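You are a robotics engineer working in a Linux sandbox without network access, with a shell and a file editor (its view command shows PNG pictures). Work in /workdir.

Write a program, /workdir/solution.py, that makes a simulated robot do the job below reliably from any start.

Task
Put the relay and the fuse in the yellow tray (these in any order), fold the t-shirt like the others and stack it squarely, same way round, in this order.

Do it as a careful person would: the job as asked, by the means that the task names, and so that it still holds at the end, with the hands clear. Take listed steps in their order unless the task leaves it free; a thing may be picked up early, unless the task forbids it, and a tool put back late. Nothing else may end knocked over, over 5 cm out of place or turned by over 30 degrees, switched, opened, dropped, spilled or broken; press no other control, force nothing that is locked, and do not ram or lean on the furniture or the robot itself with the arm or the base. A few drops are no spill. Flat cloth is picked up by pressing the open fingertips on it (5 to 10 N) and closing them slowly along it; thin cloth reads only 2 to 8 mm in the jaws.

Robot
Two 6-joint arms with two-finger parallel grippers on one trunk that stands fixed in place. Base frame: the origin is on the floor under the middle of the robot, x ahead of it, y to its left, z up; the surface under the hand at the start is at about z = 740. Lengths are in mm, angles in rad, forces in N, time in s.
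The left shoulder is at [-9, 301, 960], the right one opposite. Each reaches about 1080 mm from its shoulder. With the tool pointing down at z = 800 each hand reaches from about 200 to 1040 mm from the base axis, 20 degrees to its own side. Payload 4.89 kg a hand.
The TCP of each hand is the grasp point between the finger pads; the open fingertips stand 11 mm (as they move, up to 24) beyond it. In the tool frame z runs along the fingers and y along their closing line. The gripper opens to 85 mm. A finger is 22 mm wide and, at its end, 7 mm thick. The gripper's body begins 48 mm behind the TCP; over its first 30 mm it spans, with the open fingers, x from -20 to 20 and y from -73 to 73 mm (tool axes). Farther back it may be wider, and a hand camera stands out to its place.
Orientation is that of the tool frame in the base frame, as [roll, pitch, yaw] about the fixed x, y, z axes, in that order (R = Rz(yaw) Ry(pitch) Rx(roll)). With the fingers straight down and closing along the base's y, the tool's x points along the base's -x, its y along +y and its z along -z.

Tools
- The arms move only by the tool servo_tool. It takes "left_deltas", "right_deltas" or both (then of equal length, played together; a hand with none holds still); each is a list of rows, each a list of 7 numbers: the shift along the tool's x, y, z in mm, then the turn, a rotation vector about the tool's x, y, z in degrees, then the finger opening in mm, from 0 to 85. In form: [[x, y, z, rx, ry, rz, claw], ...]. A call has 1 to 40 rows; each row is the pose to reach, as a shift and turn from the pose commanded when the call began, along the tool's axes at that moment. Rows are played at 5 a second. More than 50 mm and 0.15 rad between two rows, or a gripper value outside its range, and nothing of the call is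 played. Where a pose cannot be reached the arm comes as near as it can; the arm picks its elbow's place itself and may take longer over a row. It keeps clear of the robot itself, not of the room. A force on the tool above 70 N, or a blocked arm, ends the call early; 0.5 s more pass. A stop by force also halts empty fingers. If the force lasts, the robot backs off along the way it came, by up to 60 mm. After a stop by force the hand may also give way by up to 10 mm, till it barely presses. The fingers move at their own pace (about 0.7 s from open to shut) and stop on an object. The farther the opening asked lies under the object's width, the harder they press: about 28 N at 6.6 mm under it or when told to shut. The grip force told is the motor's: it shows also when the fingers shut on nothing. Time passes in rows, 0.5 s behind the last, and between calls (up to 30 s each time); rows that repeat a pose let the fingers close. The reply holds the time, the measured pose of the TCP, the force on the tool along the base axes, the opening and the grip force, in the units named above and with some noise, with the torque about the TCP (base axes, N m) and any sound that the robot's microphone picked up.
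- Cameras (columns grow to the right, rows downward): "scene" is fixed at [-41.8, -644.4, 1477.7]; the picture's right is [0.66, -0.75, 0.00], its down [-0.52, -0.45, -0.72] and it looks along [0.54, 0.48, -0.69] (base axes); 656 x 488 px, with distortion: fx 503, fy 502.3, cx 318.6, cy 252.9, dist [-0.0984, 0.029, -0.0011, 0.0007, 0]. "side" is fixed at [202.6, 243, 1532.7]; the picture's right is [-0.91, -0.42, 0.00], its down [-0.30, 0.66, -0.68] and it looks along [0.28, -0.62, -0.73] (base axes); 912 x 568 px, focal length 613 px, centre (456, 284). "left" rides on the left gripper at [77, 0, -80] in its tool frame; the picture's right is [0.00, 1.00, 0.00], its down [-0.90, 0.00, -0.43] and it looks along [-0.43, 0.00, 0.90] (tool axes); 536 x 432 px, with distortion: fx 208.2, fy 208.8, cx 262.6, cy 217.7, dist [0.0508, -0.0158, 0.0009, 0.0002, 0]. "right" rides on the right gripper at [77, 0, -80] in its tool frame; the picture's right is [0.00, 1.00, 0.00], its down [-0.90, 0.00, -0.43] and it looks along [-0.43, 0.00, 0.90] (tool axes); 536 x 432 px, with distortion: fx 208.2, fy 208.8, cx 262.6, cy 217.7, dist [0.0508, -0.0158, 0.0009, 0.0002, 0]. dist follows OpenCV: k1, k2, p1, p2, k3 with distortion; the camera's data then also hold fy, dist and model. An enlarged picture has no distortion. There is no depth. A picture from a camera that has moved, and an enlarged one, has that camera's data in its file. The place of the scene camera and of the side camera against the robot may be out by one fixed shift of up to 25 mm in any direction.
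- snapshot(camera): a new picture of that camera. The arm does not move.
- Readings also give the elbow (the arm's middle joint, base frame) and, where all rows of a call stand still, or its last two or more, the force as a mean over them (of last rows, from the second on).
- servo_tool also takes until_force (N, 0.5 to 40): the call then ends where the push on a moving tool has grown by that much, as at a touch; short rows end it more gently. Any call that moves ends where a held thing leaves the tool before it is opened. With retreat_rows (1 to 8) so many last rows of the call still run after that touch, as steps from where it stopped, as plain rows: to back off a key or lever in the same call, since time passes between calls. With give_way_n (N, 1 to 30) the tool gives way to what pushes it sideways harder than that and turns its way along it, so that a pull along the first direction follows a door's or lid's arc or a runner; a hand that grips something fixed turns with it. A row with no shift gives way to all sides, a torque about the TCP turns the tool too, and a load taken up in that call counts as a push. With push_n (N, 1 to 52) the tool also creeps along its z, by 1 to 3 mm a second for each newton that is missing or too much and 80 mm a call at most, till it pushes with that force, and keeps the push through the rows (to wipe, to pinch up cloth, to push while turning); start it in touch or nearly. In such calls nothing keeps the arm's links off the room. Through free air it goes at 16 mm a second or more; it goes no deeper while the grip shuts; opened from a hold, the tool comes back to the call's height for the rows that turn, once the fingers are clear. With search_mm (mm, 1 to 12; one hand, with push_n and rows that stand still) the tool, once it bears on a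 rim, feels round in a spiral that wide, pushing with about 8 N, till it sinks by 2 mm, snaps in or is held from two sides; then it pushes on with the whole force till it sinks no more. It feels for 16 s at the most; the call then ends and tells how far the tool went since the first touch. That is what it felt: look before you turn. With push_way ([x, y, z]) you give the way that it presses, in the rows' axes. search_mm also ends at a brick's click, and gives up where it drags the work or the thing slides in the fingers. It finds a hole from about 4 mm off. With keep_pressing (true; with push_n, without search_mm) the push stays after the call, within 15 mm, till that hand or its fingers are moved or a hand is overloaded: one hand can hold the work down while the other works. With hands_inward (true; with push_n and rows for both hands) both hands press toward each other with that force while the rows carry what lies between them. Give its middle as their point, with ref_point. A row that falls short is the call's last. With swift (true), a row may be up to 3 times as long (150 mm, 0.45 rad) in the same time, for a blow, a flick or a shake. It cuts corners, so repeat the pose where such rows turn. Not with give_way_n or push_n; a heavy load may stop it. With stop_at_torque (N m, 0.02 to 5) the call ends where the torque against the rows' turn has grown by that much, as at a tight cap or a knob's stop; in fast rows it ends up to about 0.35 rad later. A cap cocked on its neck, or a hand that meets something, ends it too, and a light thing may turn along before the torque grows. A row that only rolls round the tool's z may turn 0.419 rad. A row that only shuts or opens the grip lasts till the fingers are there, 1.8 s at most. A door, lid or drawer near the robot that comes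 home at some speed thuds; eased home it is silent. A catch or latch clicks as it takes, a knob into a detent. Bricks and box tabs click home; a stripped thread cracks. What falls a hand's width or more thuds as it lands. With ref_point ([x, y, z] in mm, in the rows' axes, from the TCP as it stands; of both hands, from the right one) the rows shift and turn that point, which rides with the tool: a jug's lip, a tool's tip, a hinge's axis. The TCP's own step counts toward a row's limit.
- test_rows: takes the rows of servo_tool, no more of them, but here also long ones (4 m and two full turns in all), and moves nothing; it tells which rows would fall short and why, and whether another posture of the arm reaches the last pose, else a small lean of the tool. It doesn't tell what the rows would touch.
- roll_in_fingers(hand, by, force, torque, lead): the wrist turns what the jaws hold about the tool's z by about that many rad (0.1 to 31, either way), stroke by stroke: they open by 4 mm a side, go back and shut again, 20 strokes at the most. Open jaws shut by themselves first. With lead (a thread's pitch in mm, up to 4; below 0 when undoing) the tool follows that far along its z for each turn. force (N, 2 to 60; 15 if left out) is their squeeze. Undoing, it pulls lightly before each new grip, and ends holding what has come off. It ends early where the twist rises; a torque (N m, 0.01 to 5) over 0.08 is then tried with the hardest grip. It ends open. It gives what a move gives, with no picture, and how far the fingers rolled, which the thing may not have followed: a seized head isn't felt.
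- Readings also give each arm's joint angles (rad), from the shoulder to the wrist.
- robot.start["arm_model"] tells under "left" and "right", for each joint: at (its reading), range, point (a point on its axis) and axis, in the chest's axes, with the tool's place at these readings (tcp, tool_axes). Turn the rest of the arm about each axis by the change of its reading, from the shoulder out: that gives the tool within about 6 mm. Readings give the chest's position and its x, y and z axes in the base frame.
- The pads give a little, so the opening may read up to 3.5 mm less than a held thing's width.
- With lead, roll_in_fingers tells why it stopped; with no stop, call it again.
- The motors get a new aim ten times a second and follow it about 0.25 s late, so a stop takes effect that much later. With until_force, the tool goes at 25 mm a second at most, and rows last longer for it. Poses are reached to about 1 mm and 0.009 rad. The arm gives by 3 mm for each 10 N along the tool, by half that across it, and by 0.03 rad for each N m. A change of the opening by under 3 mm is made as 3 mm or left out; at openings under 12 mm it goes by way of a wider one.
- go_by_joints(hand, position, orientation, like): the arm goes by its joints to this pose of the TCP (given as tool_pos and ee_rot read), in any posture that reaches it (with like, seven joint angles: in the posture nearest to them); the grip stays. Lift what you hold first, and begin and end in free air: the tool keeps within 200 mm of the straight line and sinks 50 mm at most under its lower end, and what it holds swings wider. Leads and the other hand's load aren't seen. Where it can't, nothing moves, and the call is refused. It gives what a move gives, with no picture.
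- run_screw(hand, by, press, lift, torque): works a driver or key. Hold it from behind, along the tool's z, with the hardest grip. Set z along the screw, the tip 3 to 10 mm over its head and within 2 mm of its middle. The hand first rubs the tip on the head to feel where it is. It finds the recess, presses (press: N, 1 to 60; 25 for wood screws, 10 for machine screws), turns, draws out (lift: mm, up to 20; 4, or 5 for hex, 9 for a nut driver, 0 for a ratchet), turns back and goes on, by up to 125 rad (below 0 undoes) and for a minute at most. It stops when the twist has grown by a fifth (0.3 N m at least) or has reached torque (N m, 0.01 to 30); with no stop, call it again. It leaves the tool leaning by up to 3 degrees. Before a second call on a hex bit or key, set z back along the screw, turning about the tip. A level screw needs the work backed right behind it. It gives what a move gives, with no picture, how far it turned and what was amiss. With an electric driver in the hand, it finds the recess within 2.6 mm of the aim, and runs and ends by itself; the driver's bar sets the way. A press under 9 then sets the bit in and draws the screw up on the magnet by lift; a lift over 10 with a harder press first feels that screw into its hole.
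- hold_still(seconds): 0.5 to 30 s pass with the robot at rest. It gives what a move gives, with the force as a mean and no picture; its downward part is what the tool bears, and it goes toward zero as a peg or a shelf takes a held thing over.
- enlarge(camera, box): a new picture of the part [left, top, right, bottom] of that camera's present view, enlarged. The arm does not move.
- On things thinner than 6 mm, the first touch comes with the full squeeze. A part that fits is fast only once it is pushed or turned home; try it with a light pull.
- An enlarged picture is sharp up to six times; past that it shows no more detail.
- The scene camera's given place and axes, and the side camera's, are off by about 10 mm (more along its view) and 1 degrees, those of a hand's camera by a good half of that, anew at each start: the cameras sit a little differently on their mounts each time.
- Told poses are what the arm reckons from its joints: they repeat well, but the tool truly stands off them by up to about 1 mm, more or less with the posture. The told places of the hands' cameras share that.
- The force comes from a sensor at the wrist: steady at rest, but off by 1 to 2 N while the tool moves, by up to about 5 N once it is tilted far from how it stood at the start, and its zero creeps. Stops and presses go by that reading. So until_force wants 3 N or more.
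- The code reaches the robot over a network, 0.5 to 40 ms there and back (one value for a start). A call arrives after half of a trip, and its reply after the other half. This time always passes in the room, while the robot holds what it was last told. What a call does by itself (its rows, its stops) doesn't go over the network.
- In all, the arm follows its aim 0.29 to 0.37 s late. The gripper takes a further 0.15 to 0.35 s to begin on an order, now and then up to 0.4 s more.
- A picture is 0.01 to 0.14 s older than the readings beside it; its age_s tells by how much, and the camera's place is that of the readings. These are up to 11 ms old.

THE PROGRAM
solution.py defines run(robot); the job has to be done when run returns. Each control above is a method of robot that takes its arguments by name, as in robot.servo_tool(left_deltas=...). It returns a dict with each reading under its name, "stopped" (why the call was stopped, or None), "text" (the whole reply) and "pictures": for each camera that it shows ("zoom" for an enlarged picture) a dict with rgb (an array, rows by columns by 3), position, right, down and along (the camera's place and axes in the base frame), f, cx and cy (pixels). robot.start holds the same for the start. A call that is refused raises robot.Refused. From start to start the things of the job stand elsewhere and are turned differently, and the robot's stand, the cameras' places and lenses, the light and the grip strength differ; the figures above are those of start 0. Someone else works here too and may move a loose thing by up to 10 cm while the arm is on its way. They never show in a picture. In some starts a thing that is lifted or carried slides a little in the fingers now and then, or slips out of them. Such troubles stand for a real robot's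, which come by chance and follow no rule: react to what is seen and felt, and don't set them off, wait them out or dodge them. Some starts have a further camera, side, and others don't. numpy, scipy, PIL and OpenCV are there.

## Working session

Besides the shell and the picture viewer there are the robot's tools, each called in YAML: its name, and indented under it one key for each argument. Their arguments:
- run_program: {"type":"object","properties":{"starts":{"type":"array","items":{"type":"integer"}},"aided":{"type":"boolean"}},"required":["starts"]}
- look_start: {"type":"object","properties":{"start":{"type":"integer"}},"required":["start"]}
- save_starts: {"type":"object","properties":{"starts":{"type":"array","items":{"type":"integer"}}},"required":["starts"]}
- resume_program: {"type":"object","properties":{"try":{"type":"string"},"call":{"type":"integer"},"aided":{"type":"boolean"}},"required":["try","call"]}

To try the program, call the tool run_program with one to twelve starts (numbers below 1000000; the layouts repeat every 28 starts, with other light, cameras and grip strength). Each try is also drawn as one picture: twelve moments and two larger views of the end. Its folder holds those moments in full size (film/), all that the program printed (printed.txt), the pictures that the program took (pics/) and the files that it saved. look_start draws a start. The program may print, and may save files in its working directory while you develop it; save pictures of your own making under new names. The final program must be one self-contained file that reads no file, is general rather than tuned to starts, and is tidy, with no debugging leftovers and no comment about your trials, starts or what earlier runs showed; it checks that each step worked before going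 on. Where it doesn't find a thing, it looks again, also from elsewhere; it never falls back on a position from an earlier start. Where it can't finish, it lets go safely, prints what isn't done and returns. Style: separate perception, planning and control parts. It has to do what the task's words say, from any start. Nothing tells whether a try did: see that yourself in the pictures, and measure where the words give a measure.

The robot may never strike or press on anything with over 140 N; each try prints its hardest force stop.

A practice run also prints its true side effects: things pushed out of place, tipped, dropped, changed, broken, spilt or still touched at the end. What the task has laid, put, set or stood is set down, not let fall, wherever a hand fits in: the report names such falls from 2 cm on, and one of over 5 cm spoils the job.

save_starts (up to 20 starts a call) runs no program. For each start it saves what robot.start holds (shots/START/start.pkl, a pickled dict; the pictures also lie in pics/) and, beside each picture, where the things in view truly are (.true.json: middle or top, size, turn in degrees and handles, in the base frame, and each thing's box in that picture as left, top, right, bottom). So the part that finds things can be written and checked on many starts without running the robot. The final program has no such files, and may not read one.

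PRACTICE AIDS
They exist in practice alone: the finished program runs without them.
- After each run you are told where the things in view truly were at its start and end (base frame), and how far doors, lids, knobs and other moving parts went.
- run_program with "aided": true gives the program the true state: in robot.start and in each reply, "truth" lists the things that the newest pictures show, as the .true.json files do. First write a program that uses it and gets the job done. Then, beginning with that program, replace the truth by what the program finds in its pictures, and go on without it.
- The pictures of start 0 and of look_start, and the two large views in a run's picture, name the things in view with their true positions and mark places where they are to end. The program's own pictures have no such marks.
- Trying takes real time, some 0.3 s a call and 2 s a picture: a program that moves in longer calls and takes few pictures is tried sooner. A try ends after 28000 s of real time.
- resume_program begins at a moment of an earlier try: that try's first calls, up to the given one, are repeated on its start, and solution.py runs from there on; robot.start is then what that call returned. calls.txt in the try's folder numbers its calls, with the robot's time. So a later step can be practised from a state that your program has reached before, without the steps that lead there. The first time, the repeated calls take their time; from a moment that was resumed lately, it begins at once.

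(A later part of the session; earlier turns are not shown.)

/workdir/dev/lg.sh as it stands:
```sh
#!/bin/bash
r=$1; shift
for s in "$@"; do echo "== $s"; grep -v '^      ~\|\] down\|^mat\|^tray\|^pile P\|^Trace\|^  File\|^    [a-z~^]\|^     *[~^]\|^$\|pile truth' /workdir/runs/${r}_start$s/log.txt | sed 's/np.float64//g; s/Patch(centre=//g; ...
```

```bash
cd /workdir; cat src/a_head.py src/b2_cloth.py src/d2_plan.py
```

```text
"""Puts the relay and the fuse in the tray, then folds the T-shirt and stacks it on the pile."""
import itertools
from collections import namedtuple
from contextlib import suppress
from functools import partial

import cv2
import numpy as np
from scipy import ndimage
from scipy.optimize import minimize
from scipy.spatial.transform import Rotation

# Lengths are in mm, angles in degrees, forces in N, all in the base frame.
TABLE = 740.0
PILE_TOP = TABLE + 39
PACKET = (372.0, 286.0)
HANDS = ('left', 'right')
SIDE = {'left': 1, 'right': -1}
OTHER = {'left': 'right', 'right': 'left'}
UP = np.array([0.0, 0.0, 1.0])
norm = np.linalg.norm


class Trouble(Exception):
    """A step did not work out."""


def vec(*values):
    return np.array(values, float)


def unit(v):
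    return v / np.maximum(norm(v, axis=-1, keepdims=True), 1e-9)


def way(angle):
    """Level unit vector at an angle from the x axis."""
    return vec(np.cos(np.radians(angle)), np.sin(np.radians(angle)))


def angle_of(v):
    return np.degrees(np.arctan2(v[..., 1], v[..., 0]))


def wrap(angle, period=360.0):
    return (angle + period / 2) % period - period / 2


def across(v):
    """A level vector turned a quarter turn to the left."""
    return vec(-v[1], v[0])


def at(xy, z):
    return vec(xy[0], xy[1], z)



# ======================================================================================
# Perception: the loose shirt
# ======================================================================================
# A place on the flat shirt is (distance down from the top of the collar, distance from the middle).
LENGTH, HALF_WIDTH = 660.0, 238.0
SLEEVE = np.array([(285.0, 250), (297, 286), (171, 371), (60, 215)])
FLANK = np.array([(340.0, HALF_WIDTH), (295, HALF_WIDTH)])
CORNER = np.array([(170.0, 170), (0, 0), (170, -170)])


def neckline(depth, half=85.0, count=9):
    b = np.linspace(half, -half, count)
    return np.c_[depth * (1 - (b / half) ** 2) ** 0.65, b]


COLLAR = np.vstack([SLEEVE[-1:], neckline(22), SLEEVE[-1:] * (1, -1)])


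class Sheet(Chart):
    """Where the loose shirt lies on the mat, seen from above. What the pile hides is unknown."""

    def __init__(self, views, mat, pile, level=TABLE + 5):
        half = vec(mat.length, mat.width) / 2 + 30
        super().__init__(mat.centre - half, mat.centre + half, 3.0)
        cloth, bare = np.zeros((2,) + self.xy.shape[:2], bool)
        for view in views:
            kind, clear = view.kinds(self.xy, level), mat.outside(self.xy) < 8
            for z in (TABLE, TABLE + 20, PILE_TOP) if pile else ():
                share = (z - level) / (view.position[2] - level)
                clear &= pile.outside(self.xy + share * (view.position[:2] - self.xy)) > 17
            cloth |= clear & (kind == CLOTH)
            bare |= clear & np.isin(kind, (MAT, YELLOW))
        parts = blobs(grown(grown(cloth & ~bare, -2), 2), 300)
        if not parts:
            raise Trouble('the shirt is not to be seen')
        self.mask = ndimage.binary_fill_holes(parts[0])
        self.points = self.xy[self.mask]
        self.area = len(self.points) * self.step ** 2
        self.field = cv2.GaussianBlur(self.mask.astype('f4') - (bare & ~self.mask), (0, 0), 1.7)

    def tip(self, reach, depth=42.0):
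        """A spot just inside the cloth where a measure (one value for each point) is greatest, and the way in."""
        end = self.points[np.argmax(reach)]
        inward = unit(self.points[norm(self.points - end, axis=1) < depth].mean(0) - end)
        return end + depth / 2 * inward, inward

    def edge(self, xy, direction, reach=330.0):
        """Where a line from a point first meets the cloth."""
        line = xy + np.outer(np.arange(0, reach, 1.5), direction)
        inside = self.read(self.mask.astype('f4'), line, cv2.INTER_LINEAR) > 0.5
        if not inside.any():
            raise Trouble('the shirt does not lie where it was laid')
        return line[np.argmax(inside)]

    def agreement(self, chain, frames):
        """How well a piece of outline follows the cloth's edge, for each frame (x, y, angle); 1 is best."""
        points, normals = (a @ (1, 1j) for a in along_outline(chain, 12.0, closed=False))
        origins, turns = (frames[:, :2] @ (1, 1j))[:, None], np.exp(1j * np.radians(frames[:, 2:]))
        inner, outer = (origins + turns * (points + s * normals) for s in (-8, 8))
        inner, outer = (self.read(self.field, np.stack([z.real, z.imag], -1), cv2.INTER_LINEAR) for z in (inner, outer))
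        return (inner - outer).sum(1) / (0.6 + 0.7 * (abs(inner) + abs(outer) > 0.3) * 2).sum(1)


def best_frame(fit, tries, count):
    """The best fit and its frame, polished from so many of the best tries (x, y, angle) that lie apart."""
    tries, found = tries[np.argsort(-fit(tries))], []
    while len(found) < count and len(tries):
        best = polish(lambda p: -fit(p[None])[0], tries[0], vec(8, 8, 3))
        found.append((fit(best[None])[0], Patch(best[:2], best[2], 0, 0)))
        tries = tries[norm(tries[:, :2] - tries[0, :2], axis=1) > 70]
    return max(found, key=lambda f: f[0])


def find_collar(sheet):
    """The fit and the frame, pointing left or right, in which the shoulders and a sleeve follow the cloth's edge."""
    def fit(frames):
        sleeves = [sheet.agreement(chain, frames) for chain in (SLEEVE, SLEEVE[::-1] * (1, -1))]
        return 0.45 * sheet.agreement(COLLAR, frames) + 0.25 * sheet.agreement(COLLAR[1:-1], frames) \
            + 0.3 * np.max(sleeves, 0)

    border, angles = sheet.outline(sheet.mask)[::3], np.r_[-150:-41:6, 42:151:6]
    return best_frame(fit, np.vstack([np.c_[border - 22 * way(a), np.full(len(border), a)] for a in angles]), 3)


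def refit_collar(sheet, guess, reach):
    """The fit and the frame, near a guess, in which the shoulders and the near side follow the cloth's edge."""
    def fit(frames):
        return sum(w * sheet.agreement(chain, frames) for w, chain in (
            (0.55, COLLAR), (0.3, COLLAR[1:-1]), (0.05, SLEEVE), (0.1, FLANK)))

    steps = np.arange(-reach, reach + 1, 10.0)
    return best_frame(fit, np.array([np.r_[guess.point(a, b), guess.angle + turn]
                                     for a in steps for b in steps for turn in range(-15, 16, 5)]), 1)


def find_hem_corner(sheet):
    """The fit and the place of a square corner with long edges on the cloth's far side; left is better than right."""
    middle = sheet.points.mean(0)

    def fit(frames):
        return sheet.agreement(CORNER, frames) + (frames[:, 1] - middle[1]) / 8000

    border = sheet.outline(sheet.mask)[::2]
    border = border[border[:, 0] > middle[0]]
    value, frame = best_frame(fit, np.vstack([np.c_[border, np.full(len(border), a)] for a in range(100, 261, 6)]), 2)
    return value, frame.centre


def neckline_strength(view, frame, level):
    """How clearly a line runs across the cloth where the front's neckline would be."""
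    offsets = np.arange(-30.0, 45.0, 1.5)
    curve = neckline(85, count=41)[6:-6]
    normals = unit(np.gradient(curve, axis=0)) @ np.array([[0, 1], [-1, 0]])
    best = 0.0
    for shift in (-12, -6, 0, 6, 12):
        shade = view.shade(frame.points(curve[:, None] + (0, shift) + offsets[:, None] * normals[:, None]), level)
        ridge = ndimage.gaussian_filter1d(shade, 4.0, axis=1) - ndimage.gaussian_filter1d(shade, 1.0, axis=1)
        best = max(best, np.percentile(ndimage.maximum_filter1d(ridge, 3, axis=1), 30, axis=0)[8:-8].max())
    return best


def creased(view, frame, level, depth):
    """The share of the chest in which creases or edges show, darker by so much than the cloth beside them."""
    local = Chart((0, -150), (PACKET[0], 150), 2.0).xy
    shade = cv2.GaussianBlur(view.shade(frame.points(local), level), (0, 0), sigmaX=1.8, sigmaY=1.2)
    chest = (abs(local - (195, 0)) < (150, 122)).all(-1) & (norm(local / (128, 112), axis=-1) > 1)
    return (cv2.morphologyEx(shade, cv2.MORPH_BLACKHAT, disc(6))[chest] > depth).mean()


def lengths(sheet, frame, sides):
    """How far the cloth reaches from the collar, along lines at these distances from the middle."""
    return vec(*(frame.local(sheet.edge(frame.point(LENGTH + 90, b), -way(frame.angle), 650))[0] for b in sides))


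def widths(sheet, frame, a):
    """Where the cloth's near and far edges lie, so far down from the collar."""
    return vec(*(frame.local(sheet.edge(frame.point(a, 380 * s), -s * way(frame.angle + 90), 380))[1] for s in (1, -1)))


def far_side(sheet, frame, flat):
    """The spots by which to lift the shirt's far side: at its shoulder and toward its hem; None if they don't show."""
    local, inward = frame.local(sheet.points), way(frame.angle + 90)
    shoulder = frame.point(80, -190)
    low, _ = sheet.tip(np.where(local[:, 0] > 440, local @ (1, -0.7), -np.inf), 50)
    try:
        shift = norm(sheet.edge(shoulder, inward, 70) - shoulder)
        if flat and frame.local(low)[0] > 590:
            low = sheet.edge(frame.point(580, -330), inward) + 22 * inward
    except Trouble:
        return None
    shoulder = shoulder + (shift + 15) * inward * (shift > 1)
    return [shoulder, low] if (440 if flat else 470) < norm(low - shoulder) < 640 else None


def overhangs(sheet, pile):
    """How far cloth stands out over each of the pile's edges: collar end, left, other end, right."""
    local = pile.local(sheet.points)
    local = local[pile.outside(sheet.points) < 200]
    return np.r_[local.max(0), -local.min(0)] - np.tile(PACKET, 2) / 2


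# ======================================================================================
# Planning: handling the shirt
# ======================================================================================
HANG = TABLE + 810
TIP = 24.0
SWAYS = np.array([(0.0, 0.0)] + [lean * way(a) for lean, step in ((10, 60), (21, 36), (33, 30)) for a in range(0, 360, step)])
# A line of cloth that two hands hold: its middle, direction and height, the fingers' lean, and how steeply it falls.
Bar = namedtuple('Bar', 'middle angle z lean slope', defaults=[(0.0, 0.0), 0.0])


def pinch_pose(arm, xy, closing, gap, floor, wall, prefer=None):
    """The most upright pose with both open fingertips on a spot, closing along an angle if the arm can."""
    wanted = nearest_yaw(arm, xy, closing, -35.0 * arm.side if prefer is None else prefer)
    options = [(yaw, lean) for yaw in np.linspace(wanted, arm.heading(xy), 7) for lean in range(-38, 39, 2)]
    poses = np.array([pose(xy - fingertip(gap) * way(lean)[1] * way(yaw),
                           floor + 2 + vec(fingertip(gap), 11) @ abs(way(lean)), yaw, gap, lean * way(yaw))
                      for yaw, lean in options])
    length, (room, links) = arm.stretch(poses[:, :3], poses[:, LEAN]), arm.shape(poses)
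    good = (length < arm.FARTHEST - 6) & (length > arm.NEAREST + 3) & (room > 0) & (wall_room(links, wall) > 0)
    cost = np.where(good, [abs(lean) + 0.35 * abs(yaw - wanted) for yaw, lean in options], np.inf)
    return poses[np.argmin(cost)] if good.any() else None


def tip_offset(lean):
    """From the TCP to the tips of the shut fingers."""
    tilt = np.radians(norm(lean, axis=-1, keepdims=True))
    return TIP * np.concatenate([unit(lean) * np.sin(tilt), -np.cos(tilt)], -1)


def bar_of(held):
    """The line from the first hand's fingertips to the second's, and its length."""
    a, b = (p[:3] + tip_offset(p[LEAN]) for p in held.values())
    return Bar((a + b)[:2] / 2, angle_of(b - a), (a + b)[2] / 2), norm((b - a)[:2])


def carried(arms, held, course, wall):
    """Waypoints by which two hands take the line between them along a course, leaning to keep clear of each other."""
    start, length = bar_of(held)
    legs, last = {h: [] for h in held}, {h: np.zeros(2) for h in held}
    for bar in course:
        poses, costs, links = [], [], []
        for (hand, p), end in zip(held.items(), (-0.5, 0.5)):
            out, down = end * length * way(bar.slope)
            tips = pose(bar.middle + out * way(bar.angle), bar.z - down + TIP, p[YAW] + wrap(bar.angle - start.angle), 0, bar.lean)
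            tried = arms[hand].leaned(tips + np.pad(SWAYS, ((0, 0), (4, 1))))
            tried[:, :3] -= tip_offset(tried[:, LEAN]) + TIP * UP
            room, shape = own_room(arms[hand], tried, wall)
            poses.append(tried)
            links.append(shape)
            costs.append(4 * np.maximum(0, 12 - room) + norm(tried[:, LEAN] - bar.lean, axis=1) + 0.6 * norm(SWAYS - last[hand], axis=1))
        cost = np.add.outer(*costs)
        for count in (1, 400):
            i, j = np.unravel_index(np.argsort(cost, None)[:count], cost.shape)
            squeeze = np.maximum(0, 45 - link_distance(links[0][i], links[1][j]))
            if not squeeze.any():
                break
        best = np.argmin(cost[i, j] + 3 * squeeze)
        for hand, tried, k in zip(held, poses, (i[best], j[best])):
            legs[hand].append(tried[k])
            last[hand] = SWAYS[k]
    return legs


def lifted(start, top):
    """The course from a line on the table up to one in the air: straight up at first, then over."""
    turn, rise = wrap(top.angle - start.angle), top.z - start.z
    return [Bar(start.middle + k * (top.middle - start.middle), start.angle + k * turn, start.z + rise * h)
            for k, h in ((0, 0.1), (0.05, 0.4), (0.3, 0.75), (0.65, 0.97), (1, 1))]


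def reared(start, length, top, slope):
    """The same, but the line's first end rises ahead of the other, so that cloth which lies across it slides off."""
    foot, turn = start.middle + length / 2 * way(start.angle), wrap(top.angle - start.angle)
    course = [Bar(foot - length / 2 * way(s)[0] * way(start.angle), start.angle, start.z + rise + length / 2 * way(s)[1], slope=s)
              for s, rise in ((0.1 * slope, 25), (0.45 * slope, 30), (0.8 * slope, 35), (slope, 70))]
    middle = (course[-1].middle + top.middle) / 2
    return course + [Bar(middle, start.angle + turn / 2, top.z - 0.4 * length * way(0.6 * slope)[1], slope=0.6 * slope), top]


def draped(end, ahead, profile, tilt):
    """The course that lays down what hangs from a line; the profile is (distance before the end, height above it)."""
    last = len(profile) - 1
    return [Bar(end.middle - before * ahead, end.angle, end.z + height, -tilt * ahead * max(0, 1 - (last - i) / 2))
            for i, (before, height) in enumerate(profile)]


class Lane:
    """The free part of the mat between the tray and the pile, and how the arms reach it."""

    def __init__(self, arms, near, wall, tray, pile, room):
        self.arms, self.near, self.wall, self.tray, self.pile, self.room = arms, near, wall, tray, pile, room
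        self.left, self.right = tray.corners()[:, 1].min(), pile.corners()[:, 1].max() + 10

    def middle(self, right_room, left_room):
        """The y nearest to the robot's middle that leaves so much room to the pile and to the tray."""
        low, high = self.right + right_room, self.left - left_room
        return np.clip(-70.0, low, high) if low < high else (low + high) / 2

    def depth(self, right, left):
        """The x up to which the mat is free between two y's."""
        xs = np.arange(self.near + 395, self.wall, 10)
        free = self.room(np.stack(np.meshgrid(xs, np.linspace(right, left, 25)), -1)).min(0) > 35
        return xs[max(0, np.logical_and.accumulate(free).sum() - 1)]

    def floor(self, xy):
        return PILE_TOP if self.pile.outside(xy) < 70 else TABLE

    def pinch(self, hand, xy, closing, gap, floor=TABLE, prefer=None):
        return pinch_pose(self.arms[hand], xy, closing, gap, floor, self.wall, prefer)

    def reach(self, ys, z, lean):
        """The least and the greatest x at which the hands reach their y's at a height, leaning so far at most."""
        xs = np.arange(150.0, self.wall - 55, 10)
        good = np.ones(len(xs), bool)
        for hand, y in ys.items():
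            arm = self.arms[hand]
            poses = np.array([pose((x, y), z, 0, 0) for x in xs])
            poses[:, YAW] = arm.heading(poses)
            poses = arm.leaned(poses)
            good &= (arm.shape(poses)[0] > 5) & (norm(poses[:, LEAN], axis=1) <= lean)
        if not good.any():
            raise Trouble('the hands do not both reach the free part of the mat')
        run = xs[blobs(good[None], 1)[0][0]]
        return run[0], run[-1]

    def within_reach(self, bar, length):
        """A line along y, moved along x as far as the hands need it."""
        ys = {h: bar.middle[1] + SIDE[h] * length / 2 for h in HANDS}
        return bar._replace(middle=vec(np.clip(bar.middle[0], *self.reach(ys, bar.z + TIP, 60)), bar.middle[1]))

    def hold(self, points, closing, gap, floor, plan):
        """How two hands best pinch two spots and take them along the course that a plan makes of their line."""
        options = []
        for order in (HANDS, HANDS[::-1]):
            choices = [[self.pinch(h, xy, closing, gap, floor, prefer) for prefer in (-88, 88)] for h, xy in zip(order, points)]
            for pair in itertools.product(*([p for p in c if p is not None] for c in choices)):
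                held = dict(zip(order, pair))
                if spare_room(self.arms, {h: p[None] for h, p in held.items()}, self.wall) < -12:
                    continue
                legs = carried(self.arms, held, sum(plan(*bar_of(held)), []), self.wall)
                paths = densify(self.arms, {h: [shifted(p, 100), p] + legs[h] for h, p in held.items()}, 45.0)
                room = spare_room(self.arms, paths, self.wall)
                effort = sum(norm(p[-1, LEAN]) + norm(held[h][LEAN]) + abs(p[:, YAW] - self.arms[h].heading(p)).max() / 12
                             for h, p in paths.items())
                options.append((3 * min(room, 30) - effort, room, held))
        return max(options, key=lambda o: o[0], default=(-np.inf, -np.inf, None))

    def trail(self, hand):
        """Where the low end of the shirt comes down from a hand, and where that hand goes to draw it out."""
        arm, other = self.arms[hand], self.arms[OTHER[hand]]
        spots = Chart((self.near + 95, self.right + 50), (self.near + 480, self.left - 50), 25.0).xy.reshape(-1, 2)
        aloft = arm.shape(arm.leaned(np.array([pose(xy, HANG, arm.heading(xy), 0) for xy in spots])))[0]
        taken = norm(spots - other.base[:2], axis=1)
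        options = []
        for turn in range(-40, 81, 20):
            ends = spots + 330 * way(arm.side * (90 + turn))
            line = np.linspace(spots, ends, 5)
            free = np.min([self.tray.outside(line).min(0) - 110, self.pile.outside(line).min(0) - 60,
                           line[3, :, 0] - self.near - 80, self.left - line[3, :, 1],
                           self.room(line).min(0) - 60, self.wall - 170 - ends[:, 0], 4 * (aloft - 2),
                           taken - 400, 900 - taken, norm(ends - arm.base[:2], axis=1) - 330], 0)
            score = np.minimum(free, 30) - abs(turn) / 4 - norm((spots + ends) / 2 - (560, -60), axis=1) / 25
            options.append((score.max(), spots[np.argmax(score)], ends[np.argmax(score)]))
        return max(options, key=lambda o: o[0])[1:]

    def side_course(self, start, length, sense, slope):
        """Hangs the shirt from one side and lays it flat, away from the robot (sense 1) or toward it (-1)."""
        y = self.middle(385, 380) - 250 + length / 2
        ys = {h: y + SIDE[h] * length / 2 for h in HANDS}
        low, high = self.reach(ys, TABLE + 35, 30)
        if sense > 0:
            x = min(high, self.wall - 100, self.depth(y - 330, y + 330) - 20, np.clip(895, self.near + 395, max(820, self.near + 455)))
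        else:
            x = max(low, self.near + 25)
        profile = [(575, 565), (430, 400), (300, 265), (160, 125), (62, 42), (0, 0)]
        end = Bar(vec(x, y), 90.0 - 3.5 * (sense > 0), TABLE + 12)
        course = [self.within_reach(bar, length) for bar in draped(end, vec(sense, 0), profile, 0)]
        return reared(start, length, course[0], slope) if slope else lifted(start, course[0]), course[1:]

    def tuck_course(self, start, _, short):
        """Lifts the flat shirt by a line across it and lays it down over its hem, which points toward the tray."""
        y = min(self.left - 42, start.middle[1] + 320) - short
        profile = V.get('tuck', [(358, 330), (280, 245), (175, 138), (72, 46), (0, 0)])
        course = draped(Bar(vec(start.middle[0], y), 0.0, TABLE + 16), vec(0, 1), profile, 20)
        return lifted(start, course[0]), course[1:]

    def stack_course(self, start, offset):
        """Hangs the shirt from a side fold and lays it on the pile there and back, so that both sides go under."""
        pile = self.pile
        end = Bar(pile.point(offset, V.get('edge', -122)), pile.angle + 180, PILE_TOP + 26)
        profile = V.get('stack', [(40, 520), (55, 470), (270, 262), (165, 150), (100, 75), (45, 28), (0, 0)])
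        course = draped(end, -way(pile.angle + 90), profile, V.get('tilt', 30))
        return lifted(start, course[0]), course[1:]

    def stack_strain(self, centres, angles):
        """How hard it is for the hands to lay the shirt on a pile at these poses."""
        frames = np.exp(1j * angles)
        left, right = (complex(*self.arms[h].base[:2]) for h in HANDS)
        far = np.maximum(abs(centres + frames * (-160 + 142j) - left), abs(centres + frames * (-160 - 128j) - left) + 15)
        near = abs(centres + frames * (95 - 128j) - right)
        crossed = abs(centres + frames * (-160 - 128j) - right)
        overhang = self.near - centres.real + abs(frames.real) * PACKET[0] / 2 + abs(frames.imag) * PACKET[1] / 2
        askew = abs(wrap(np.degrees(angles) + 85))
        return sum(weight * np.maximum(0, excess) for weight, excess in (
            (0.4, far - 930), (2, far - 1015), (1, 370 - near), (0.4, 430 - crossed), (2, 340 - crossed),
            (0.35, overhang), (2.5, askew - 15)))
```

```bash
cd /workdir; cat src/f_job.py; cat src/c_kin.py
```

```text
# ======================================================================================
# Control: the job
# ======================================================================================
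class Bench:
    """What is known of the work place, and the looking that it takes."""

    def __init__(self, hands):
        self.hands, self.arms = hands, hands.arms
        self.mat = self.tray = self.pile = self.floor = None

    @property
    def near(self):
        return self.mat.centre[0] - self.mat.length / 2

    def room(self, xy):
        """How much room spots of the table have to the things that stand on it."""
        return np.minimum(self.floor(xy), self.tray.outside(xy))

    def parked(self, hand, farther=0.0):
        y = SIDE[hand] * (max(420, SIDE[hand] * self.mat.centre[1] + 520) + farther)
        return pose((430, y), 1200, 0, self.hands.pose[hand][GAP])

    def travel(self, goals, height=900.0, then=()):
        """Takes hands up and over to their goals; an idle hand that is in the way steps aside."""
        hands, best = self.hands, None
        raised = {h: shifted(p, max(0, height - p[2])) for h, p in hands.pose.items()}
        paths = {h: [raised[h]] + list(w) for h, w in goals.items()}
        plans = [[paths]]
        for farther in (0.0, 280.0):
            both = {h: [raised[h], self.parked(h, farther)] for h in HANDS if h not in goals and raised[h][GAP] > 20 and self.mat}
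            both.update(paths)
            plans += [[both]] + [[{h: w} for h, w in order] for order in itertools.permutations(both.items())]
        for hand, other in itertools.permutations(HANDS):
            if raised[hand][GAP] > 20 and self.mat:
                low = shifted(self.parked(hand), raised[hand][2] - 1200)
                for way_out in ([shifted(raised[hand], xy=low[:2])], [raised[hand], low]):
                    plans.append([{hand: way_out + [self.parked(hand)]}] + [{h: w} for h, w in (
                        (other, paths.get(other)), (hand, goals.get(hand))) if w])
        for plan in plans:
            start, room = dict(hands.pose), np.inf
            for leg in plan:
                room = min(room, hands.room(leg, start))
                start.update({h: w[-1] for h, w in leg.items()})
            if best is None or room > best[0] + 5:
                best = room, plan
            if room > 15:
                break
        hands.move(*best[1], *then)

    def survey(self, spread=0.0):
        """Pictures of the whole mat from both hands."""
        spots = {h: self.mat.centre + vec(-30, SIDE[h] * (300 + spread)) for h in HANDS}
        self.travel({h: [lookout(self.arms[h], vec(xy[0], np.clip(xy[1], *sorted((-50 * SIDE[h], 900 * SIDE[h])))), 660)]
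                     for h, xy in spots.items()})
        return [self.hands.look(h) for h in HANDS]

    def explore(self):
        """Finds the mat and the tray."""
        views = self.hands.first_views
        for lean in (0.0, -15.0, 15.0):
            self.hands.move({h: [pose(p[:2], 1260, 0, 85, (lean, 0))] for h, p in self.hands.pose.items()})
            views = views + [self.hands.look(h) for h in HANDS]
            self.mat = find_mat(views)
            if self.mat:
                break
        else:
            raise Trouble('the mat is not to be seen')
        for spread in (0.0, 150.0, -100.0):
            views = views + self.survey(spread)
            self.mat = find_mat(views)
            self.tray = find_tray(views[2:], self.mat)
            self.pile = find_pile(views[-2:], self.mat)
            if self.tray and self.pile:
                self.hands.wall = self.mat.centre[0] + self.mat.length / 2 + 10
                return views[-2:]
        raise Trouble('the tray or the pile is not to be seen')

    def map_floor(self):
        """Notes where the table is free, and where the pile lies."""
        views = self.survey()
        self.tray = find_tray(views, self.mat) or self.tray
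        self.floor = Floor(views, self.mat, self.tray)
        self.pile = find_pile(views, self.mat, self.pile) or self.pile

    def overlook(self, points, z, among=HANDS):
        """A picture of these points from above, and the hand that took it."""
        _, goal, hand = max((overlook(self.arms[h], points, z, self.hands.wall) + (h,) for h in among), key=lambda o: o[0])
        goals, other = {hand: [goal]}, self.hands.pose[OTHER[hand]]
        if norm(other[:2] - points.mean(0)) < 480:
            goals[OTHER[hand]] = [shifted(self.parked(OTHER[hand]), gap=85)]
        self.travel(goals, 880)
        return self.hands.look(hand), hand

    def hand_for(self, *spots):
        """The hand that reaches these spots more easily."""
        return min(HANDS, key=lambda h: max(abs(norm(xy - self.arms[h].base[:2]) - 600) for xy in spots))


class Parts:
    """Puts the small parts in the tray."""
    NAMES = ('relay', 'fuse')

    def __init__(self, bench):
        self.bench, self.hands = bench, bench.hands
        self.seen, self.mistaken = {}, []

    def candidates(self, view, name):
        """What may be a part in a picture; the relay's white label is not the fuse."""
        found = find_parts(view, name, self.bench.mat)
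        relays = find_parts(view, 'relay', self.bench.mat)[:1] if name == 'fuse' and found else []
        return [f for f in found if all(norm(f[1].centre - relay.centre) > 22 for _, relay in relays)]

    def note(self, views, names=NAMES):
        """Notes where these pictures show the parts; the clearest sight of each counts."""
        for name in names:
            found = [(flaw + 0.4 * sum(norm(box.centre - xy) < 40 for xy in self.mistaken), box)
                     for view in views for flaw, box in self.candidates(view, name)]
            flaw, box = min(found, key=lambda f: f[0], default=(np.inf, None))
            self.seen[name] = box if flaw < 0.8 else None

    def stowed(self, name):
        return self.seen[name] is not None and self.bench.tray.outside(self.seen[name].centre) < -8

    def find(self, name):
        """Looks over the mat, then along its edges from outside."""
        bench, mat = self.bench, self.bench.mat
        if self.seen[name] is None:
            self.note(bench.survey(), [name])
        for ahead, left in ((-1, 0.75), (-1, 0.3), (-0.2, 1.05), (-0.3, 0.4), (-1, -0.2), (0.3, 0.6)):
            if self.seen[name] is not None:
                return
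            xy = mat.point(ahead * (mat.length / 2 + 20), left * mat.width / 2)
            hand = bench.hand_for(xy)
            with suppress(Trouble):
                bench.travel({hand: [camera_pose(bench.arms[hand], xy, TABLE + 380, bench.arms[hand].heading(xy))]})
                self.note([self.hands.look(hand)], [name])
        if self.seen[name] is None:
            raise Trouble('the %s is not to be seen' % name)

    def sight(self, hand, name, around):
        """The part in a new picture, and the tray too if that shows."""
        view = self.hands.look(hand)
        self.bench.tray = find_tray([view], self.bench.mat) or self.bench.tray
        found = [box for _, box in self.candidates(view, name) if norm(box.centre - around) < 150]
        self.seen[name] = found[0] if found else None
        if not found:
            self.mistaken.append(around)
            raise Trouble('the %s is no longer where it was' % name)
        return found[0]

    def pick(self, hand, name):
        hands, arm, part = self.hands, self.hands.arms[hand], self.seen[name]
        for _ in range(4):
            eye = 2 * part.centre - self.bench.mat.nearest(part.centre, 40 if name == 'fuse' else 0)
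            self.bench.travel({hand: [camera_pose(arm, eye, TABLE + 250, arm.heading(eye))]}, 860)
            part, before = self.sight(hand, name, part.centre), part
            if norm(part.centre - before.centre) > 35:
                continue
            others = [self.bench.tray] + [box for n, box in self.seen.items() if n != name and box is not None]
            grasp = part_grasp(arm, part, name == 'relay' or part.length > 1.6 * part.width, others)
            hands.move({hand: [shifted(grasp, 62)]})
            if norm(self.sight(hand, name, part.centre).centre - part.centre) < 14:
                break
            part = self.seen[name]
        else:
            raise Trouble('the %s does not stay put' % name)
        hands.move({hand: [grasp]}, speed=140)
        hands.grip([hand], 10)
        if hands.gap(hand) < 14:
            raise Trouble('the %s is not in the fingers' % name)

    def place(self, hand, name):
        hands, arm = self.hands, self.hands.arms[hand]
        low = hands.pose[hand]
        for height in (45, 45, 17):
            tray = self.bench.tray
            slots = [tray.point(s * 0.21 * tray.length, 0) for s in (1, -1)]
            other = next((self.seen[n] for n in self.NAMES if n != name and self.stowed(n)), None)
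            slot = max(slots, key=lambda xy: xy[0] if other is None else norm(xy - other.centre))
            goal = pose(slot, low[2] + height, nearest_yaw(arm, slot, tray.angle + 90), low[GAP])
            if height == 17:
                hands.move({hand: [goal]}, speed=120)
            elif norm(goal[:2] - hands.pose[hand][:2]) > 12:
                self.bench.travel({hand: [goal]}, goal[2] + 14 * (other is not None))
                self.bench.tray = find_tray([hands.look(hand)], self.bench.mat) or tray
            if hands.gap(hand) < 14:
                raise Trouble('the %s slipped out' % name)
        hands.touch_down(hand, 20, 4)
        hands.grip([hand], hands.gap(hand) + 18)
        hands.move({hand: [shifted(hands.pose[hand], 75)]}, speed=250)

    def check(self, hand):
        tray, arm = self.bench.tray, self.hands.arms[hand]
        self.bench.travel({hand: [lookout(arm, tray.centre, 380, arm.heading(tray.centre))]}, 840)
        view, before = self.hands.look(hand), dict(self.seen)
        self.bench.tray = find_tray([view], self.bench.mat) or tray
        self.note([view])
        return before

    def stow_all(self, views):
        self.note(views)
        for _ in range(8):
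            name = next((n for n in self.NAMES if not self.stowed(n)), None)
            if name is None:
                return
            self.find(name)
            if self.stowed(name):
                continue
            hand = self.bench.hand_for(self.seen[name].centre, self.bench.tray.centre)
            try:
                self.pick(hand, name)
                self.place(hand, name)
            except Trouble as trouble:
                print('Trying again: %s.' % trouble)
                self.let_go(hand)
            before = self.check(hand)
            self.seen.update({n: box for n, box in before.items() if n != name and self.seen[n] is None})
        if not all(self.stowed(n) for n in self.NAMES):
            raise Trouble('the relay or the fuse is not in the tray')

    def let_go(self, hand):
        """Sets down whatever the hand still holds and opens it."""
        hands = self.hands
        if hands.pose[hand][GAP] < 20:
            if hands.gap(hand) > 14:
                hands.touch_down(hand, min(95, hands.pose[hand][2] - TABLE - 20), 4)
            hands.grip([hand], min(85, hands.gap(hand) + 25))


class Tray:
    """Sets the tray aside to make room for the shirt, and back."""

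    def __init__(self, bench):
        self.bench, self.hands, self.arm = bench, bench.hands, bench.arms['left']
        self.home = None

    def sight(self):
        bench = self.bench
        for distance in (330, 560):
            xy = bench.tray.centre
            bench.travel({'left': [lookout(self.arm, xy, distance, self.arm.heading(xy))]}, 860)
            tray = find_tray([self.hands.look('left')], bench.mat)
            if tray:
                bench.tray = tray
                return tray
        raise Trouble('the tray is not to be seen')

    def carry(self, goal):
        """Pinches a wall of the tray and takes it to a goal, just clear of the table."""
        hands = self.hands
        for _ in range(4):
            tray = self.bench.tray
            if norm(tray.centre - goal.centre) < 22 and abs(wrap(tray.angle - goal.angle, 180)) < 12:
                return
            course = tray_course(self.arm, tray, goal)
            self.bench.travel({'left': [shifted(course[0], 90)]}, 860, [({'left': [shifted(course[0], 24)]}, 250)])
            if not hands.touch_down('left', 25, 6):
                hands.grip(['left'], 0)
                note('tray held', 'side')
                if hands.gap('left') > 0.5:
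                    hands.move({'left': [shifted(p, 6, 0) for p in course] + [shifted(course[-1], gap=0)]}, speed=160)
                    self.bench.tray = goal
                note('tray set', 'side')
                hands.grip(['left'], 30)
            hands.move({'left': [shifted(hands.pose['left'], 90)]}, speed=250)
            self.sight()
            note('tray %s' % (self.bench.tray,))
        raise Trouble('the tray does not get to its place')

    def set_aside(self):
        tray = self.sight()
        berth = tray_berth(self.arm, tray, self.bench.mat, self.bench.floor)
        note('berth %s' % (berth,))
        if tray.corners()[:, 1].min() < min(310, berth.corners()[:, 1].min() - 50):
            self.home = tray
            self.carry(berth)

    def put_back(self):
        if self.home:
            self.sight()
            self.carry(self.home)


class Pile:
    """Slides the pile of folded shirts to where the work needs it, and back."""

    def __init__(self, bench):
        self.bench, self.hands, self.level = bench, bench.hands, PILE_TOP
        view = self.sight()
        self.home = bench.pile = collar_first(view, bench.pile)

    def sight(self):
        """Finds the pile anew. Returns the picture."""
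        bench = self.bench
        for margin in (60, 200, 330):
            box = bench.pile._replace(length=PACKET[0] + margin, width=PACKET[1] + margin)
            view, _ = bench.overlook(box.corners(), self.level, ['right'])
            pile = find_pile([view], bench.mat, bench.pile, self.level)
            if pile:
                moved, bench.pile = norm(pile.centre - box.centre), pile
                if moved < margin / 2 + 15:
                    return view
        raise Trouble('the pile is not to be seen')

    def slide(self, strain, room=None):
        """Pushes the pile as long as that lowers a strain."""
        bench, hands = self.bench, self.hands
        pushes = Pushes(hands.arms['right'], bench.mat, room or bench.room)
        self.sight()
        for _ in range(9):
            push = pushes.best(bench.pile, strain)
            if push is None:
                break
            course, expected = pushes.course(bench.pile, *push)
            note('push %s -> %s' % (push, expected))
            try:
                bench.travel({'right': [shifted(course[0], 125)]}, 890, [({'right': course[:1]}, 220)])
                bench.pile = expected
                hands.move(({'right': course[1:-1]}, 120), ({'right': [course[-1], shifted(course[-1], 110)]}, 260))
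            except Trouble as trouble:
                print('Looking at the pile again: %s.' % trouble)
            self.sight()
            note('pile %s' % (bench.pile,), pile=True)
        note('strain %.0f' % strain(np.array([complex(*bench.pile.centre)]), np.radians([bench.pile.angle]))[0])

    def off_home(self, centres, angles):
        return abs(centres - complex(*self.home.centre)) + 3 * abs(wrap(np.degrees(angles) - self.home.angle))

    def clear_lane(self, y, room):
        """Slides the pile aside till all of it lies to the right of a line. Tells whether there was need to."""
        def strain(centres, angles):
            reach = abs(np.sin(angles)) * PACKET[0] / 2 + abs(np.cos(angles)) * PACKET[1] / 2
            return np.maximum(0, centres.imag + reach - y) + 0.1 * self.off_home(centres, angles)

        needed = self.bench.pile.corners()[:, 1].max() > y + 8
        if needed:
            self.slide(strain, room)
        return needed

    def put_back(self):
        self.slide(self.off_home)
        pile = self.bench.pile
        if norm(pile.centre - self.home.centre) > 40 or abs(wrap(pile.angle - self.home.angle)) > 20:
            raise Trouble('the pile is not back in its place')

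# ======================================================================================
# Planning: arm geometry and paths
# ======================================================================================
# A hand's pose is [x, y, z, yaw, lean x, lean y, gap]. At yaw 0 the fingers close along y; the
# lean is the level direction in which the fingers point, scaled by their angle from straight down.
YAW, LEAN, GAP = 3, slice(4, 6), 6
FINGERS_DOWN = np.diag([-1.0, 1.0, -1.0])


def pose(xy, z, yaw, gap, lean=(0.0, 0.0)):
    return vec(xy[0], xy[1], z, yaw, lean[0], lean[1], gap)


def shifted(p, dz=0.0, gap=None, xy=None):
    q = p.copy()
    q[2] += dz
    if gap is not None:
        q[GAP] = gap
    if xy is not None:
        q[:2] = xy
    return q


def lean_rotation(lean):
    return Rotation.from_rotvec(np.c_[lean[:, 1], -lean[:, 0], np.zeros(len(lean))], degrees=True)


def tool_axes(poses):
    spin = Rotation.from_rotvec(np.outer(poses[:, YAW], UP), degrees=True)
    return (lean_rotation(poses[:, LEAN]) * spin).as_matrix() @ FINGERS_DOWN


def fingertip(gap):
    """How far the fingertips stand beyond the TCP."""
    return 24.0 - 13.0 * (gap / 85.0) ** 2


class Arm:
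    """Closed-form geometry of one arm."""
    UPPER, FORE, OFFSET, WRIST, HAND = 425.0, 392.0, 134.0, 100.0, 242.0
    NEAREST, FARTHEST, SPIN = 245.0, 797.0, 163.0
    RADII = vec(62, 60, 45, 44, 44, 44, 22, 16, 16)

    def __init__(self, name, start):
        self.name, self.side = name, SIDE[name]
        self.base = vec(*start['chest position']) + start['arm_model'][name]['point'][0]

    def heading(self, point):
        d = point[..., :2] - self.base[:2]
        return angle_of(d) + self.side * np.degrees(np.arcsin(np.minimum(1, self.OFFSET / norm(d, axis=-1))))

    def wrist(self, points, pointing):
        """The wrist's two joints, the arm's level direction and the link between the joints."""
        outer = points - self.HAND * pointing
        a = np.radians(self.heading(outer))
        ahead = np.stack([np.cos(a), np.sin(a), 0 * a], -1)
        link = unit(np.cross(pointing, np.cross(UP, ahead)))
        return outer - self.WRIST * link, outer, ahead, link

    def stretch(self, points, lean):
        """Distance from the shoulder to the wrist."""
        tilt = np.radians(norm(lean, axis=-1, keepdims=True))
        pointing = np.concatenate([unit(lean) * np.sin(tilt), -np.cos(tilt)], -1)
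        inner, _, ahead, _ = self.wrist(points, pointing)
        d = inner - self.base
        out = (d * ahead).sum(-1)
        return np.where((out < 120) & (d[..., 2] < 350), out, np.hypot(out, d[..., 2]))

    def leaned(self, poses):
        """The poses with as much more lean along the arm as it takes to reach them."""
        extra = np.arange(-50.0, 101.0, 2.0)
        a = np.radians(self.heading(poses))
        ahead = np.c_[np.cos(a), np.sin(a)]
        leans = poses[:, None, LEAN] + extra[:, None] * ahead[:, None]
        length = self.stretch(poses[:, None, :3], leans)
        miss = np.maximum(np.maximum(length - self.FARTHEST, self.NEAREST - length) - 0.01, 0)
        out = poses.copy()
        out[:, LEAN] = leans[np.arange(len(poses)), np.argmin(10 * miss + abs(extra), 1)]
        return out

    def shape(self, poses):
        """Room left to the arm's limits at each pose, and its links as line segments."""
        axes, p = tool_axes(poses), poses[:, :3]
        x, y, z = axes[..., 0], axes[..., 1], axes[..., 2]
        inner, outer, ahead, link = self.wrist(p, z)
        out, rise = ((inner - self.base) * ahead).sum(1), inner[:, 2] - self.base[2]
        length = np.hypot(out, rise)
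        bend = np.clip((self.UPPER ** 2 + length ** 2 - self.FORE ** 2) / (2 * self.UPPER * length), -1, 1)
        lift = (np.arctan2(rise, out) + np.arccos(bend))[:, None]
        elbow = self.base + self.UPPER * (np.cos(lift) * ahead + np.sin(lift) * UP)
        inward = -self.side * np.cross(UP, ahead)
        spin = np.degrees(np.arctan2(-(y * link).sum(1), -(x * link).sum(1)))
        turned = poses[:, YAW] - angle_of(ahead)
        spin = turned + wrap(spin - turned)
        back = elbow + 138 * inward
        trunk = np.maximum(self.side * back[:, 1] - 170, back[:, 0] - 60)
        room = np.min([self.FARTHEST + 8 - length, length - self.NEAREST + 30, 3 * (self.SPIN - abs(spin)), trunk], 0)
        half = poses[:, GAP, None]
        links = [(self.base + 138 * inward, back), (back, elbow), (elbow, inner - 127 * inward),
                 (inner - 165 * inward, inner - 30 * inward), (inner - 30 * link, outer - 30 * link),
                 (outer - 25 * z, p - 85 * z), (p + 77 * x - 12 * y - 90 * z, p + 77 * x + 12 * y - 90 * z)]
        links += [(p + s * (0.3 * half + 30) * y - 45 * z, p + s * (half / 2 + 2) * y + 6 * z) for s in (1, -1)]
        return room, np.stack([np.stack(ends, 1) for ends in links], 1)

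    def pose_of(self, position, axes, gap):
        pointing = axes[:, 2]
        lean = unit(pointing[:2]) * np.degrees(np.arctan2(norm(pointing[:2]), -pointing[2]))
        level = lean_rotation(lean[None]).as_matrix()[0].T @ axes @ FINGERS_DOWN
        heading = self.heading(position - self.HAND * pointing)
        return pose(position, position[2], heading + wrap(angle_of(level[:, 0]) - heading), gap, lean)


def link_distance(first, second):
    """Least gap between the links of two arms, pose by pose."""
    a, b = first[:, :, None], second[:, None]
    u, v, w = a[..., 1, :] - a[..., 0, :], b[..., 1, :] - b[..., 0, :], a[..., 0, :] - b[..., 0, :]
    uu, uv, vv, uw, vw = ((i * j).sum(-1) for i, j in ((u, u), (u, v), (v, v), (u, w), (v, w)))
    s = np.clip((uv * vw - vv * uw) / (uu * vv - uv * uv + 1e-6), 0, 1)
    t = np.clip((uv * s + vw) / vv, 0, 1)
    s = np.clip((uv * t - uw) / uu, 0, 1)
    gaps = norm(w + s[..., None] * u - t[..., None] * v, axis=-1) - Arm.RADII[:, None] - Arm.RADII
    return gaps.min((1, 2))


def wall_room(links, wall):
    """Room between an arm and the wall behind the table, pose by pose."""
    return wall - 10 - (links[..., 0].max(2) + Arm.RADII).max(1)


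def own_room(arm, poses, wall):
    """Room to an arm's limits, to the table and to the wall, pose by pose; and the arm's links."""
    room, links = arm.shape(poses)
    low = (links[:, 2:7, :, 2].min(2) - Arm.RADII[2:7]).min(1) - TABLE - 22
    return np.min([room + 40 * (room > 0), 3 * low, 2 * wall_room(links, wall)], 0), links


def spare_room(arms, paths, wall):
    """Least room to any limit or to the other arm along paths of equal length; below 0 is no good."""
    (room_l, links_l), (room_r, links_r) = (own_room(arms[h], paths[h], wall) for h in HANDS)
    return min(room_l.min(), room_r.min(), link_distance(links_l, links_r).min() - 25)


def densify(arms, waypoints, step=12.0):
    """Closely spaced, reachable poses through waypoints that both hands pass together."""
    count = max(len(w) for w in waypoints.values())
    full = {h: np.array(list(w) + [w[-1]] * (count - len(w))) for h, w in waypoints.items()}
    scale = vec(1, 1, 1, 4, 4, 4, 0.3)
    lengths = np.max([norm(np.diff(w, axis=0) * scale, axis=1) for w in full.values()], 0)
    marks = [i + np.arange(n) / n for i, n in enumerate(np.maximum(1, np.ceil(lengths / step)).astype(int))]
    marks = np.concatenate(marks + [[count - 1]])
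    return {h: arms[h].leaned(np.stack([np.interp(marks, np.arange(count), c) for c in w.T], 1))
            for h, w in full.items()}


def timed(paths, speed, turn_rate=95.0, ramp=0.5):
    """Poses a fifth of a second apart along dense paths, easing in and out."""
    spans = np.max([np.maximum(norm(np.diff(p[:, :3], axis=0), axis=1) / speed,
                               norm(np.diff(p[:, 3:6], axis=0), axis=1) / turn_rate) for p in paths.values()], 0)
    clock = np.r_[0, np.cumsum(np.maximum(spans, 1e-4))]
    count = max(1, int(np.ceil((clock[-1] + min(ramp, clock[-1])) / 0.2)))
    middles = (np.arange(count) + 0.5) * 0.2
    pace = np.minimum(1, np.minimum(middles, middles[::-1]) / ramp)
    marks = np.cumsum(pace) / pace.sum() * clock[-1]
    return {h: np.stack([np.interp(marks, clock, c) for c in p.T], 1) for h, p in paths.items()}
```

```bash
cd /workdir; cat dev/l2.sh; W=150 dev/l2.sh 020 9 21 | cut -c1-170 | head -230
```

```text
#!/bin/bash
r=$1; shift
W=${W:-140} /workdir/dev/lg.sh $r "$@" | sed 's/\] face/] F/' | grep -v 'push\|\] pile\|stop [0-9]* stopped in row . (left hand): the force\|hung\|end |\|laid\|draped\|^home\|^layout\|shut |\|slope 68\|\] side [0-9]\|stretched\|~~\|^<run\|\] strain\|\] tuck [0-9]\|\] stack [0-9]'
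== 9
[#34 t=42.5 r64] parts done |
[#39 t=46.4 r70] berth ([870., 415.]), 0.0 |
[#43 t=54.4 r80] tray held | L 682 160 773 -84 0 0 F0,0,0 g2.9
[#45 t=57.5 r87] tray set | L 870 353 773 0 0 0 F-3,-3,4 g3.1
[#49 t=64.4 r96] tray ([869.5, 416.1]), -0.3 |
[#54 t=69.2 r107] collar 0.37 46386 ([ 835. , -370.2]), (84.1) |
[#86 t=125.6 r925] collar 0.72 174798 ([ 813.3, -252. ]), (139.3) |
[#87 t=125.6 r926] F True 0.0436 |
 truth face True
[#87 t=125.6 r926] side None |
[#87 t=125.6 r927] anew 0.72 139 corner 0.75 [933.2 137.1] |
[#87 t=125.6 r927] tip right |
[#108 t=159.0 r1283] collar 0.76 207369 ([ 847.3, -348.4]), (127.5) |
[#109 t=159.0 r1284] F False 0.0050 |
 truth face False
[#123 t=181.4 r1506] collar 0.60 284958 ([ 727.9, -401.1]), (87.3) |
[#124 t=181.4 r1507] F True 0.0398 |
 truth face True
[#138 t=203.9 r1737] collar 0.61 245970 ([ 755., -409.]), (93.7) |
[#139 t=203.9 r1739] F True 0.0459 |
 truth face True
[#139 t=203.9 r1739] flat? 0.5 [673.5 651. 631.5] [177.5 167. ] [-218. -243.5] crease 0.003 |
 short 150 clock: 221.4
left_tool_pos: [918.1, 279.9, 820.5]
left_ee_rot: [-2.644, 0.084, -3.119]
left_contact_force: [-1.6, 0.3, -0.5]
left_moment: [-0.07, -0.17, 0.09]
left_finger_gap: 28.1
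left_grip_force: 0.1
left_joint angles: [-0.131, 1.031, 0.0, 0.929, 1.984, 1.066, -0.122]
left_elbow: [422.0, 461.2, 1178.1]
right_tool_pos: [575.0, 264.4, 814.5]
right_ee_rot: [-2.882, 0.085, -3.128]
right_contact_forc
[#151 t=221.4 r1979] TROUBLE a move was cut short: out of reach | L 918 280 820 0 5 -28 F-2,0,-0 g28.1 R 575 264 814 0 5 -15 F1,-0,0 g28.1
[#155 t=230.6 r1997] collar 0.52 142893 ([ 715.3, -101.9]), (90.0) |
[#156 t=230.6 r1998] F True 0.0403 |
 truth face True
[#156 t=230.6 r1998] side None |
[#156 t=230.6 r1998] anew 0.52 90 corner 0.68 [962.7 267.2] |
[#156 t=230.6 r1998] tip right |
[#177 t=266.3 r2422] collar 0.62 168192 ([ 739.1, -321.4]), (129.2) |
[#178 t=266.3 r2423] F False 0.0148 |
 truth face False
[#192 t=288.3 r2657] collar 0.48 124425 ([ 723.6, -405.7]), (84.2) |
[#192 t=288.3 r2657] anew 0.48 84 corner 0.45 [ 917.6 -246.7] |
[#192 t=288.3 r2657] tip right |
[#212 t=322.3 r3009] collar 0.49 192222 ([ 715.7, -383.6]), (118.7) |
[#213 t=322.3 r3010] F True 0.0297 |
 truth face False
[#227 t=343.6 r3279] collar 0.47 137529 ([ 579.4, -352.5]), (67.7) |
[#227 t=343.6 r3279] anew 0.47 68 corner 0.58 [ 940.6 -351.4] |
[#227 t=343.6 r3279] tip right |
[#249 t=380.7 r3772] collar 0.73 151182 ([ 680.9, -385.6]), (115.4) |
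[#250 t=380.7 r3773] F True 0.0366 |
 truth face True
[#264 t=402.1 r4018] collar 0.61 228393 ([ 744. , -394.2]), (88.6) |
[#265 t=402.1 r4019] F True 0.0503 |
 truth face True
[#265 t=402.1 r4019] flat? 0.0 [580.5 586.5 610.5] [200. 176.] [-189.5 -209. ] crease 0.104 |
[#279 t=425.5 r4305] collar 0.62 237915 ([ 752.7, -394.6]), (88.0) |
[#280 t=425.5 r4306] F True 0.0450 |
 truth face True
[#280 t=425.5 r4306] flat? 0.5 [610.5 621. 607.5] [212. 176.] [-188. -215.] crease 0.089 |
[#294 t=449.0 r4551] collar 0.62 231471 ([ 745.2, -390.2]), (86.6) |
[#295 t=449.0 r4552] F True 0.0487 |
 truth face True
[#295 t=449.0 r4552] flat? 1.0 [594. 610.5 591. ] [213.5 173. ] [-185. -210.5] crease 0.067 |
[#295 t=449.0 r4552] anew 0.51 87 corner 0.73 [996.3 182.1] |
[#295 t=449.0 r4552] tip right |
[#316 t=483.9 r4992] collar 0.55 170388 ([ 593.1, -437.3]), (115.4) |
[#317 t=483.9 r4993] F False 0.0023 |
 truth face False
ABORT
== 21
[#34 t=38.9 r59] parts done |
[#39 t=42.9 r66] berth ([830., 365.]), 0.0 |
[#43 t=49.9 r76] tray held | L 793 142 773 -0 0 0 F0,-0,1 g2.8
[#45 t=52.3 r81] tray set | L 830 303 773 0 0 0 F0,1,-1 g2.8
[#49 t=57.1 r88] tray ([829.5, 367.2]), 0.0 |
[#54 t=61.5 r97] collar 0.33 49563 ([ 764.3, -272.5]), (66.3) |
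[#86 t=111.1 r808] collar 0.69 188523 ([ 846.5, -320.5]), (125.1) |
[#87 t=111.1 r810] F True 0.0375 |
 truth face True
[#101 t=131.6 r1038] collar 0.55 250380 ([ 678.4, -415.9]), (90.7) |
[#102 t=131.6 r1039] F True 0.0409 |
 truth face True
[#102 t=131.6 r1039] flat? 0.0 [589.5 639. 634.5] [170. 168.5] [-236. -260.] crease 0.005 |
[#115 t=152.2 r1287] collar 0.59 270540 ([ 729.3, -421.4]), (89.9) |
[#116 t=152.2 r1288] F True 0.0401 |
 truth face True
[#116 t=152.2 r1288] flat? 0.5 [675. 672. 675.] [227. 227.] [-186.5 -204.5] crease 0.010 |
 short 127 clock: 168.3
left_tool_pos: [889.9, 267.5, 861.6]
left_ee_rot: [-2.646, 0.115, 3.112]
left_contact_force: [1.0, 0.2, 0.1]
left_moment: [-0.04, 0.12, -0.1]
left_finger_gap: 28.0
left_grip_force: 0.1
left_joint angles: [-0.12, 0.913, 0.0, 1.049, 1.997, 1.065, -0.171]
left_elbow: [395.0, 454.1, 1219.9]
right_tool_pos: [527.8, 256.8, 826.9]
right_ee_rot: [-2.792, -0.005, -3.138]
right_contact_force: [
[#128 t=168.3 r1455] TROUBLE a move was cut short: out of reach | L 890 268 862 -3 5 -29 F1,0,0 g28.0 R 528 257 827 0 -0 -20 F0,-1,-0 g28.3
[#132 t=177.0 r1469] collar 0.53 148959 ([861.4, -97.8]), (107.1) |
[#133 t=177.0 r1470] F False 0.0064 |
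 truth face True
[#133 t=177.0 r1470] side None |
[#133 t=177.0 r1470] anew 0.53 107 corner 0.73 [938.3 257.9] |
[#133 t=177.0 r1470] tip right |
 stop 148 stopped in row 10 (right hand): the held thing left the tool; the commanded pose is now the measured one
[#149 t=201.8 r1834] TROUBLE a move was cut short: stopped in row 10 (right hand): the held thing left the tool; the commanded pose is now the measure
[#156 t=213.5 r2071] collar 0.34 47340 ([ 771.9, -203.8]), (144.9) |
[#175 t=238.3 r2452] TROUBLE a move was cut short: stopped in row 3 (left hand): the force on the tool passed its limit at 70 N (the readings are from
[#182 t=249.2 r2550] collar 0.42 83412 ([786. , 58.4]), (-158.3) |
 stop 202 stopped in row 8 (right hand): the held thing left the tool; the commanded pose is now the measured one
[#203 t=280.2 r2851] TROUBLE a move was cut short: stopped in row 8 (right hand): the held thing left the tool; the commanded pose is now the measured
_out(self.take_heap(sheet), 2)
[#210 t=292.8 r2994] collar 0.33 49851 ([ 723.4, -150.7]), (63.1) |
[#242 t=346.5 r3749] collar 0.43 134955 ([571.2, 305.3]), (-102.9) |
[#242 t=346.5 r3750] anew 0.43 -103 corner 0.40 [822.4 1.7] |
[#242 t=346.5 r3750] tip right |
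[#263 t=380.1 r4092] collar 0.44 162162 ([645.7, 249.5]), (-109.2) |
[#263 t=380.1 r4093] anew 0.44 -109 corner 0.85 [951.8 48.8] |
[#263 t=380.1 r4093] tip left |
[#284 t=413.0 r4430] collar 0.49 257094 ([ 589.1, -419. ]), (83.2) |
[#285 t=413.0 r4431] F False 0.0104 |
 truth face False
[#300 t=435.4 r4624] collar 0.55 265779 ([ 698.7, -399.5]), (97.2) |
[#301 t=435.4 r4625] F True 0.0357 |
 truth face True
[#315 t=456.9 r4921] collar 0.59 252828 ([ 718.2, -411. ]), (87.9) |
[#316 t=456.9 r4922] F True 0.0406 |
 truth face True
[#316 t=456.9 r4922] flat? 0.5 [666. 658.5 663. ] [219.5 219.5] [-167. -191.] crease 0.123 |
ABORT
```

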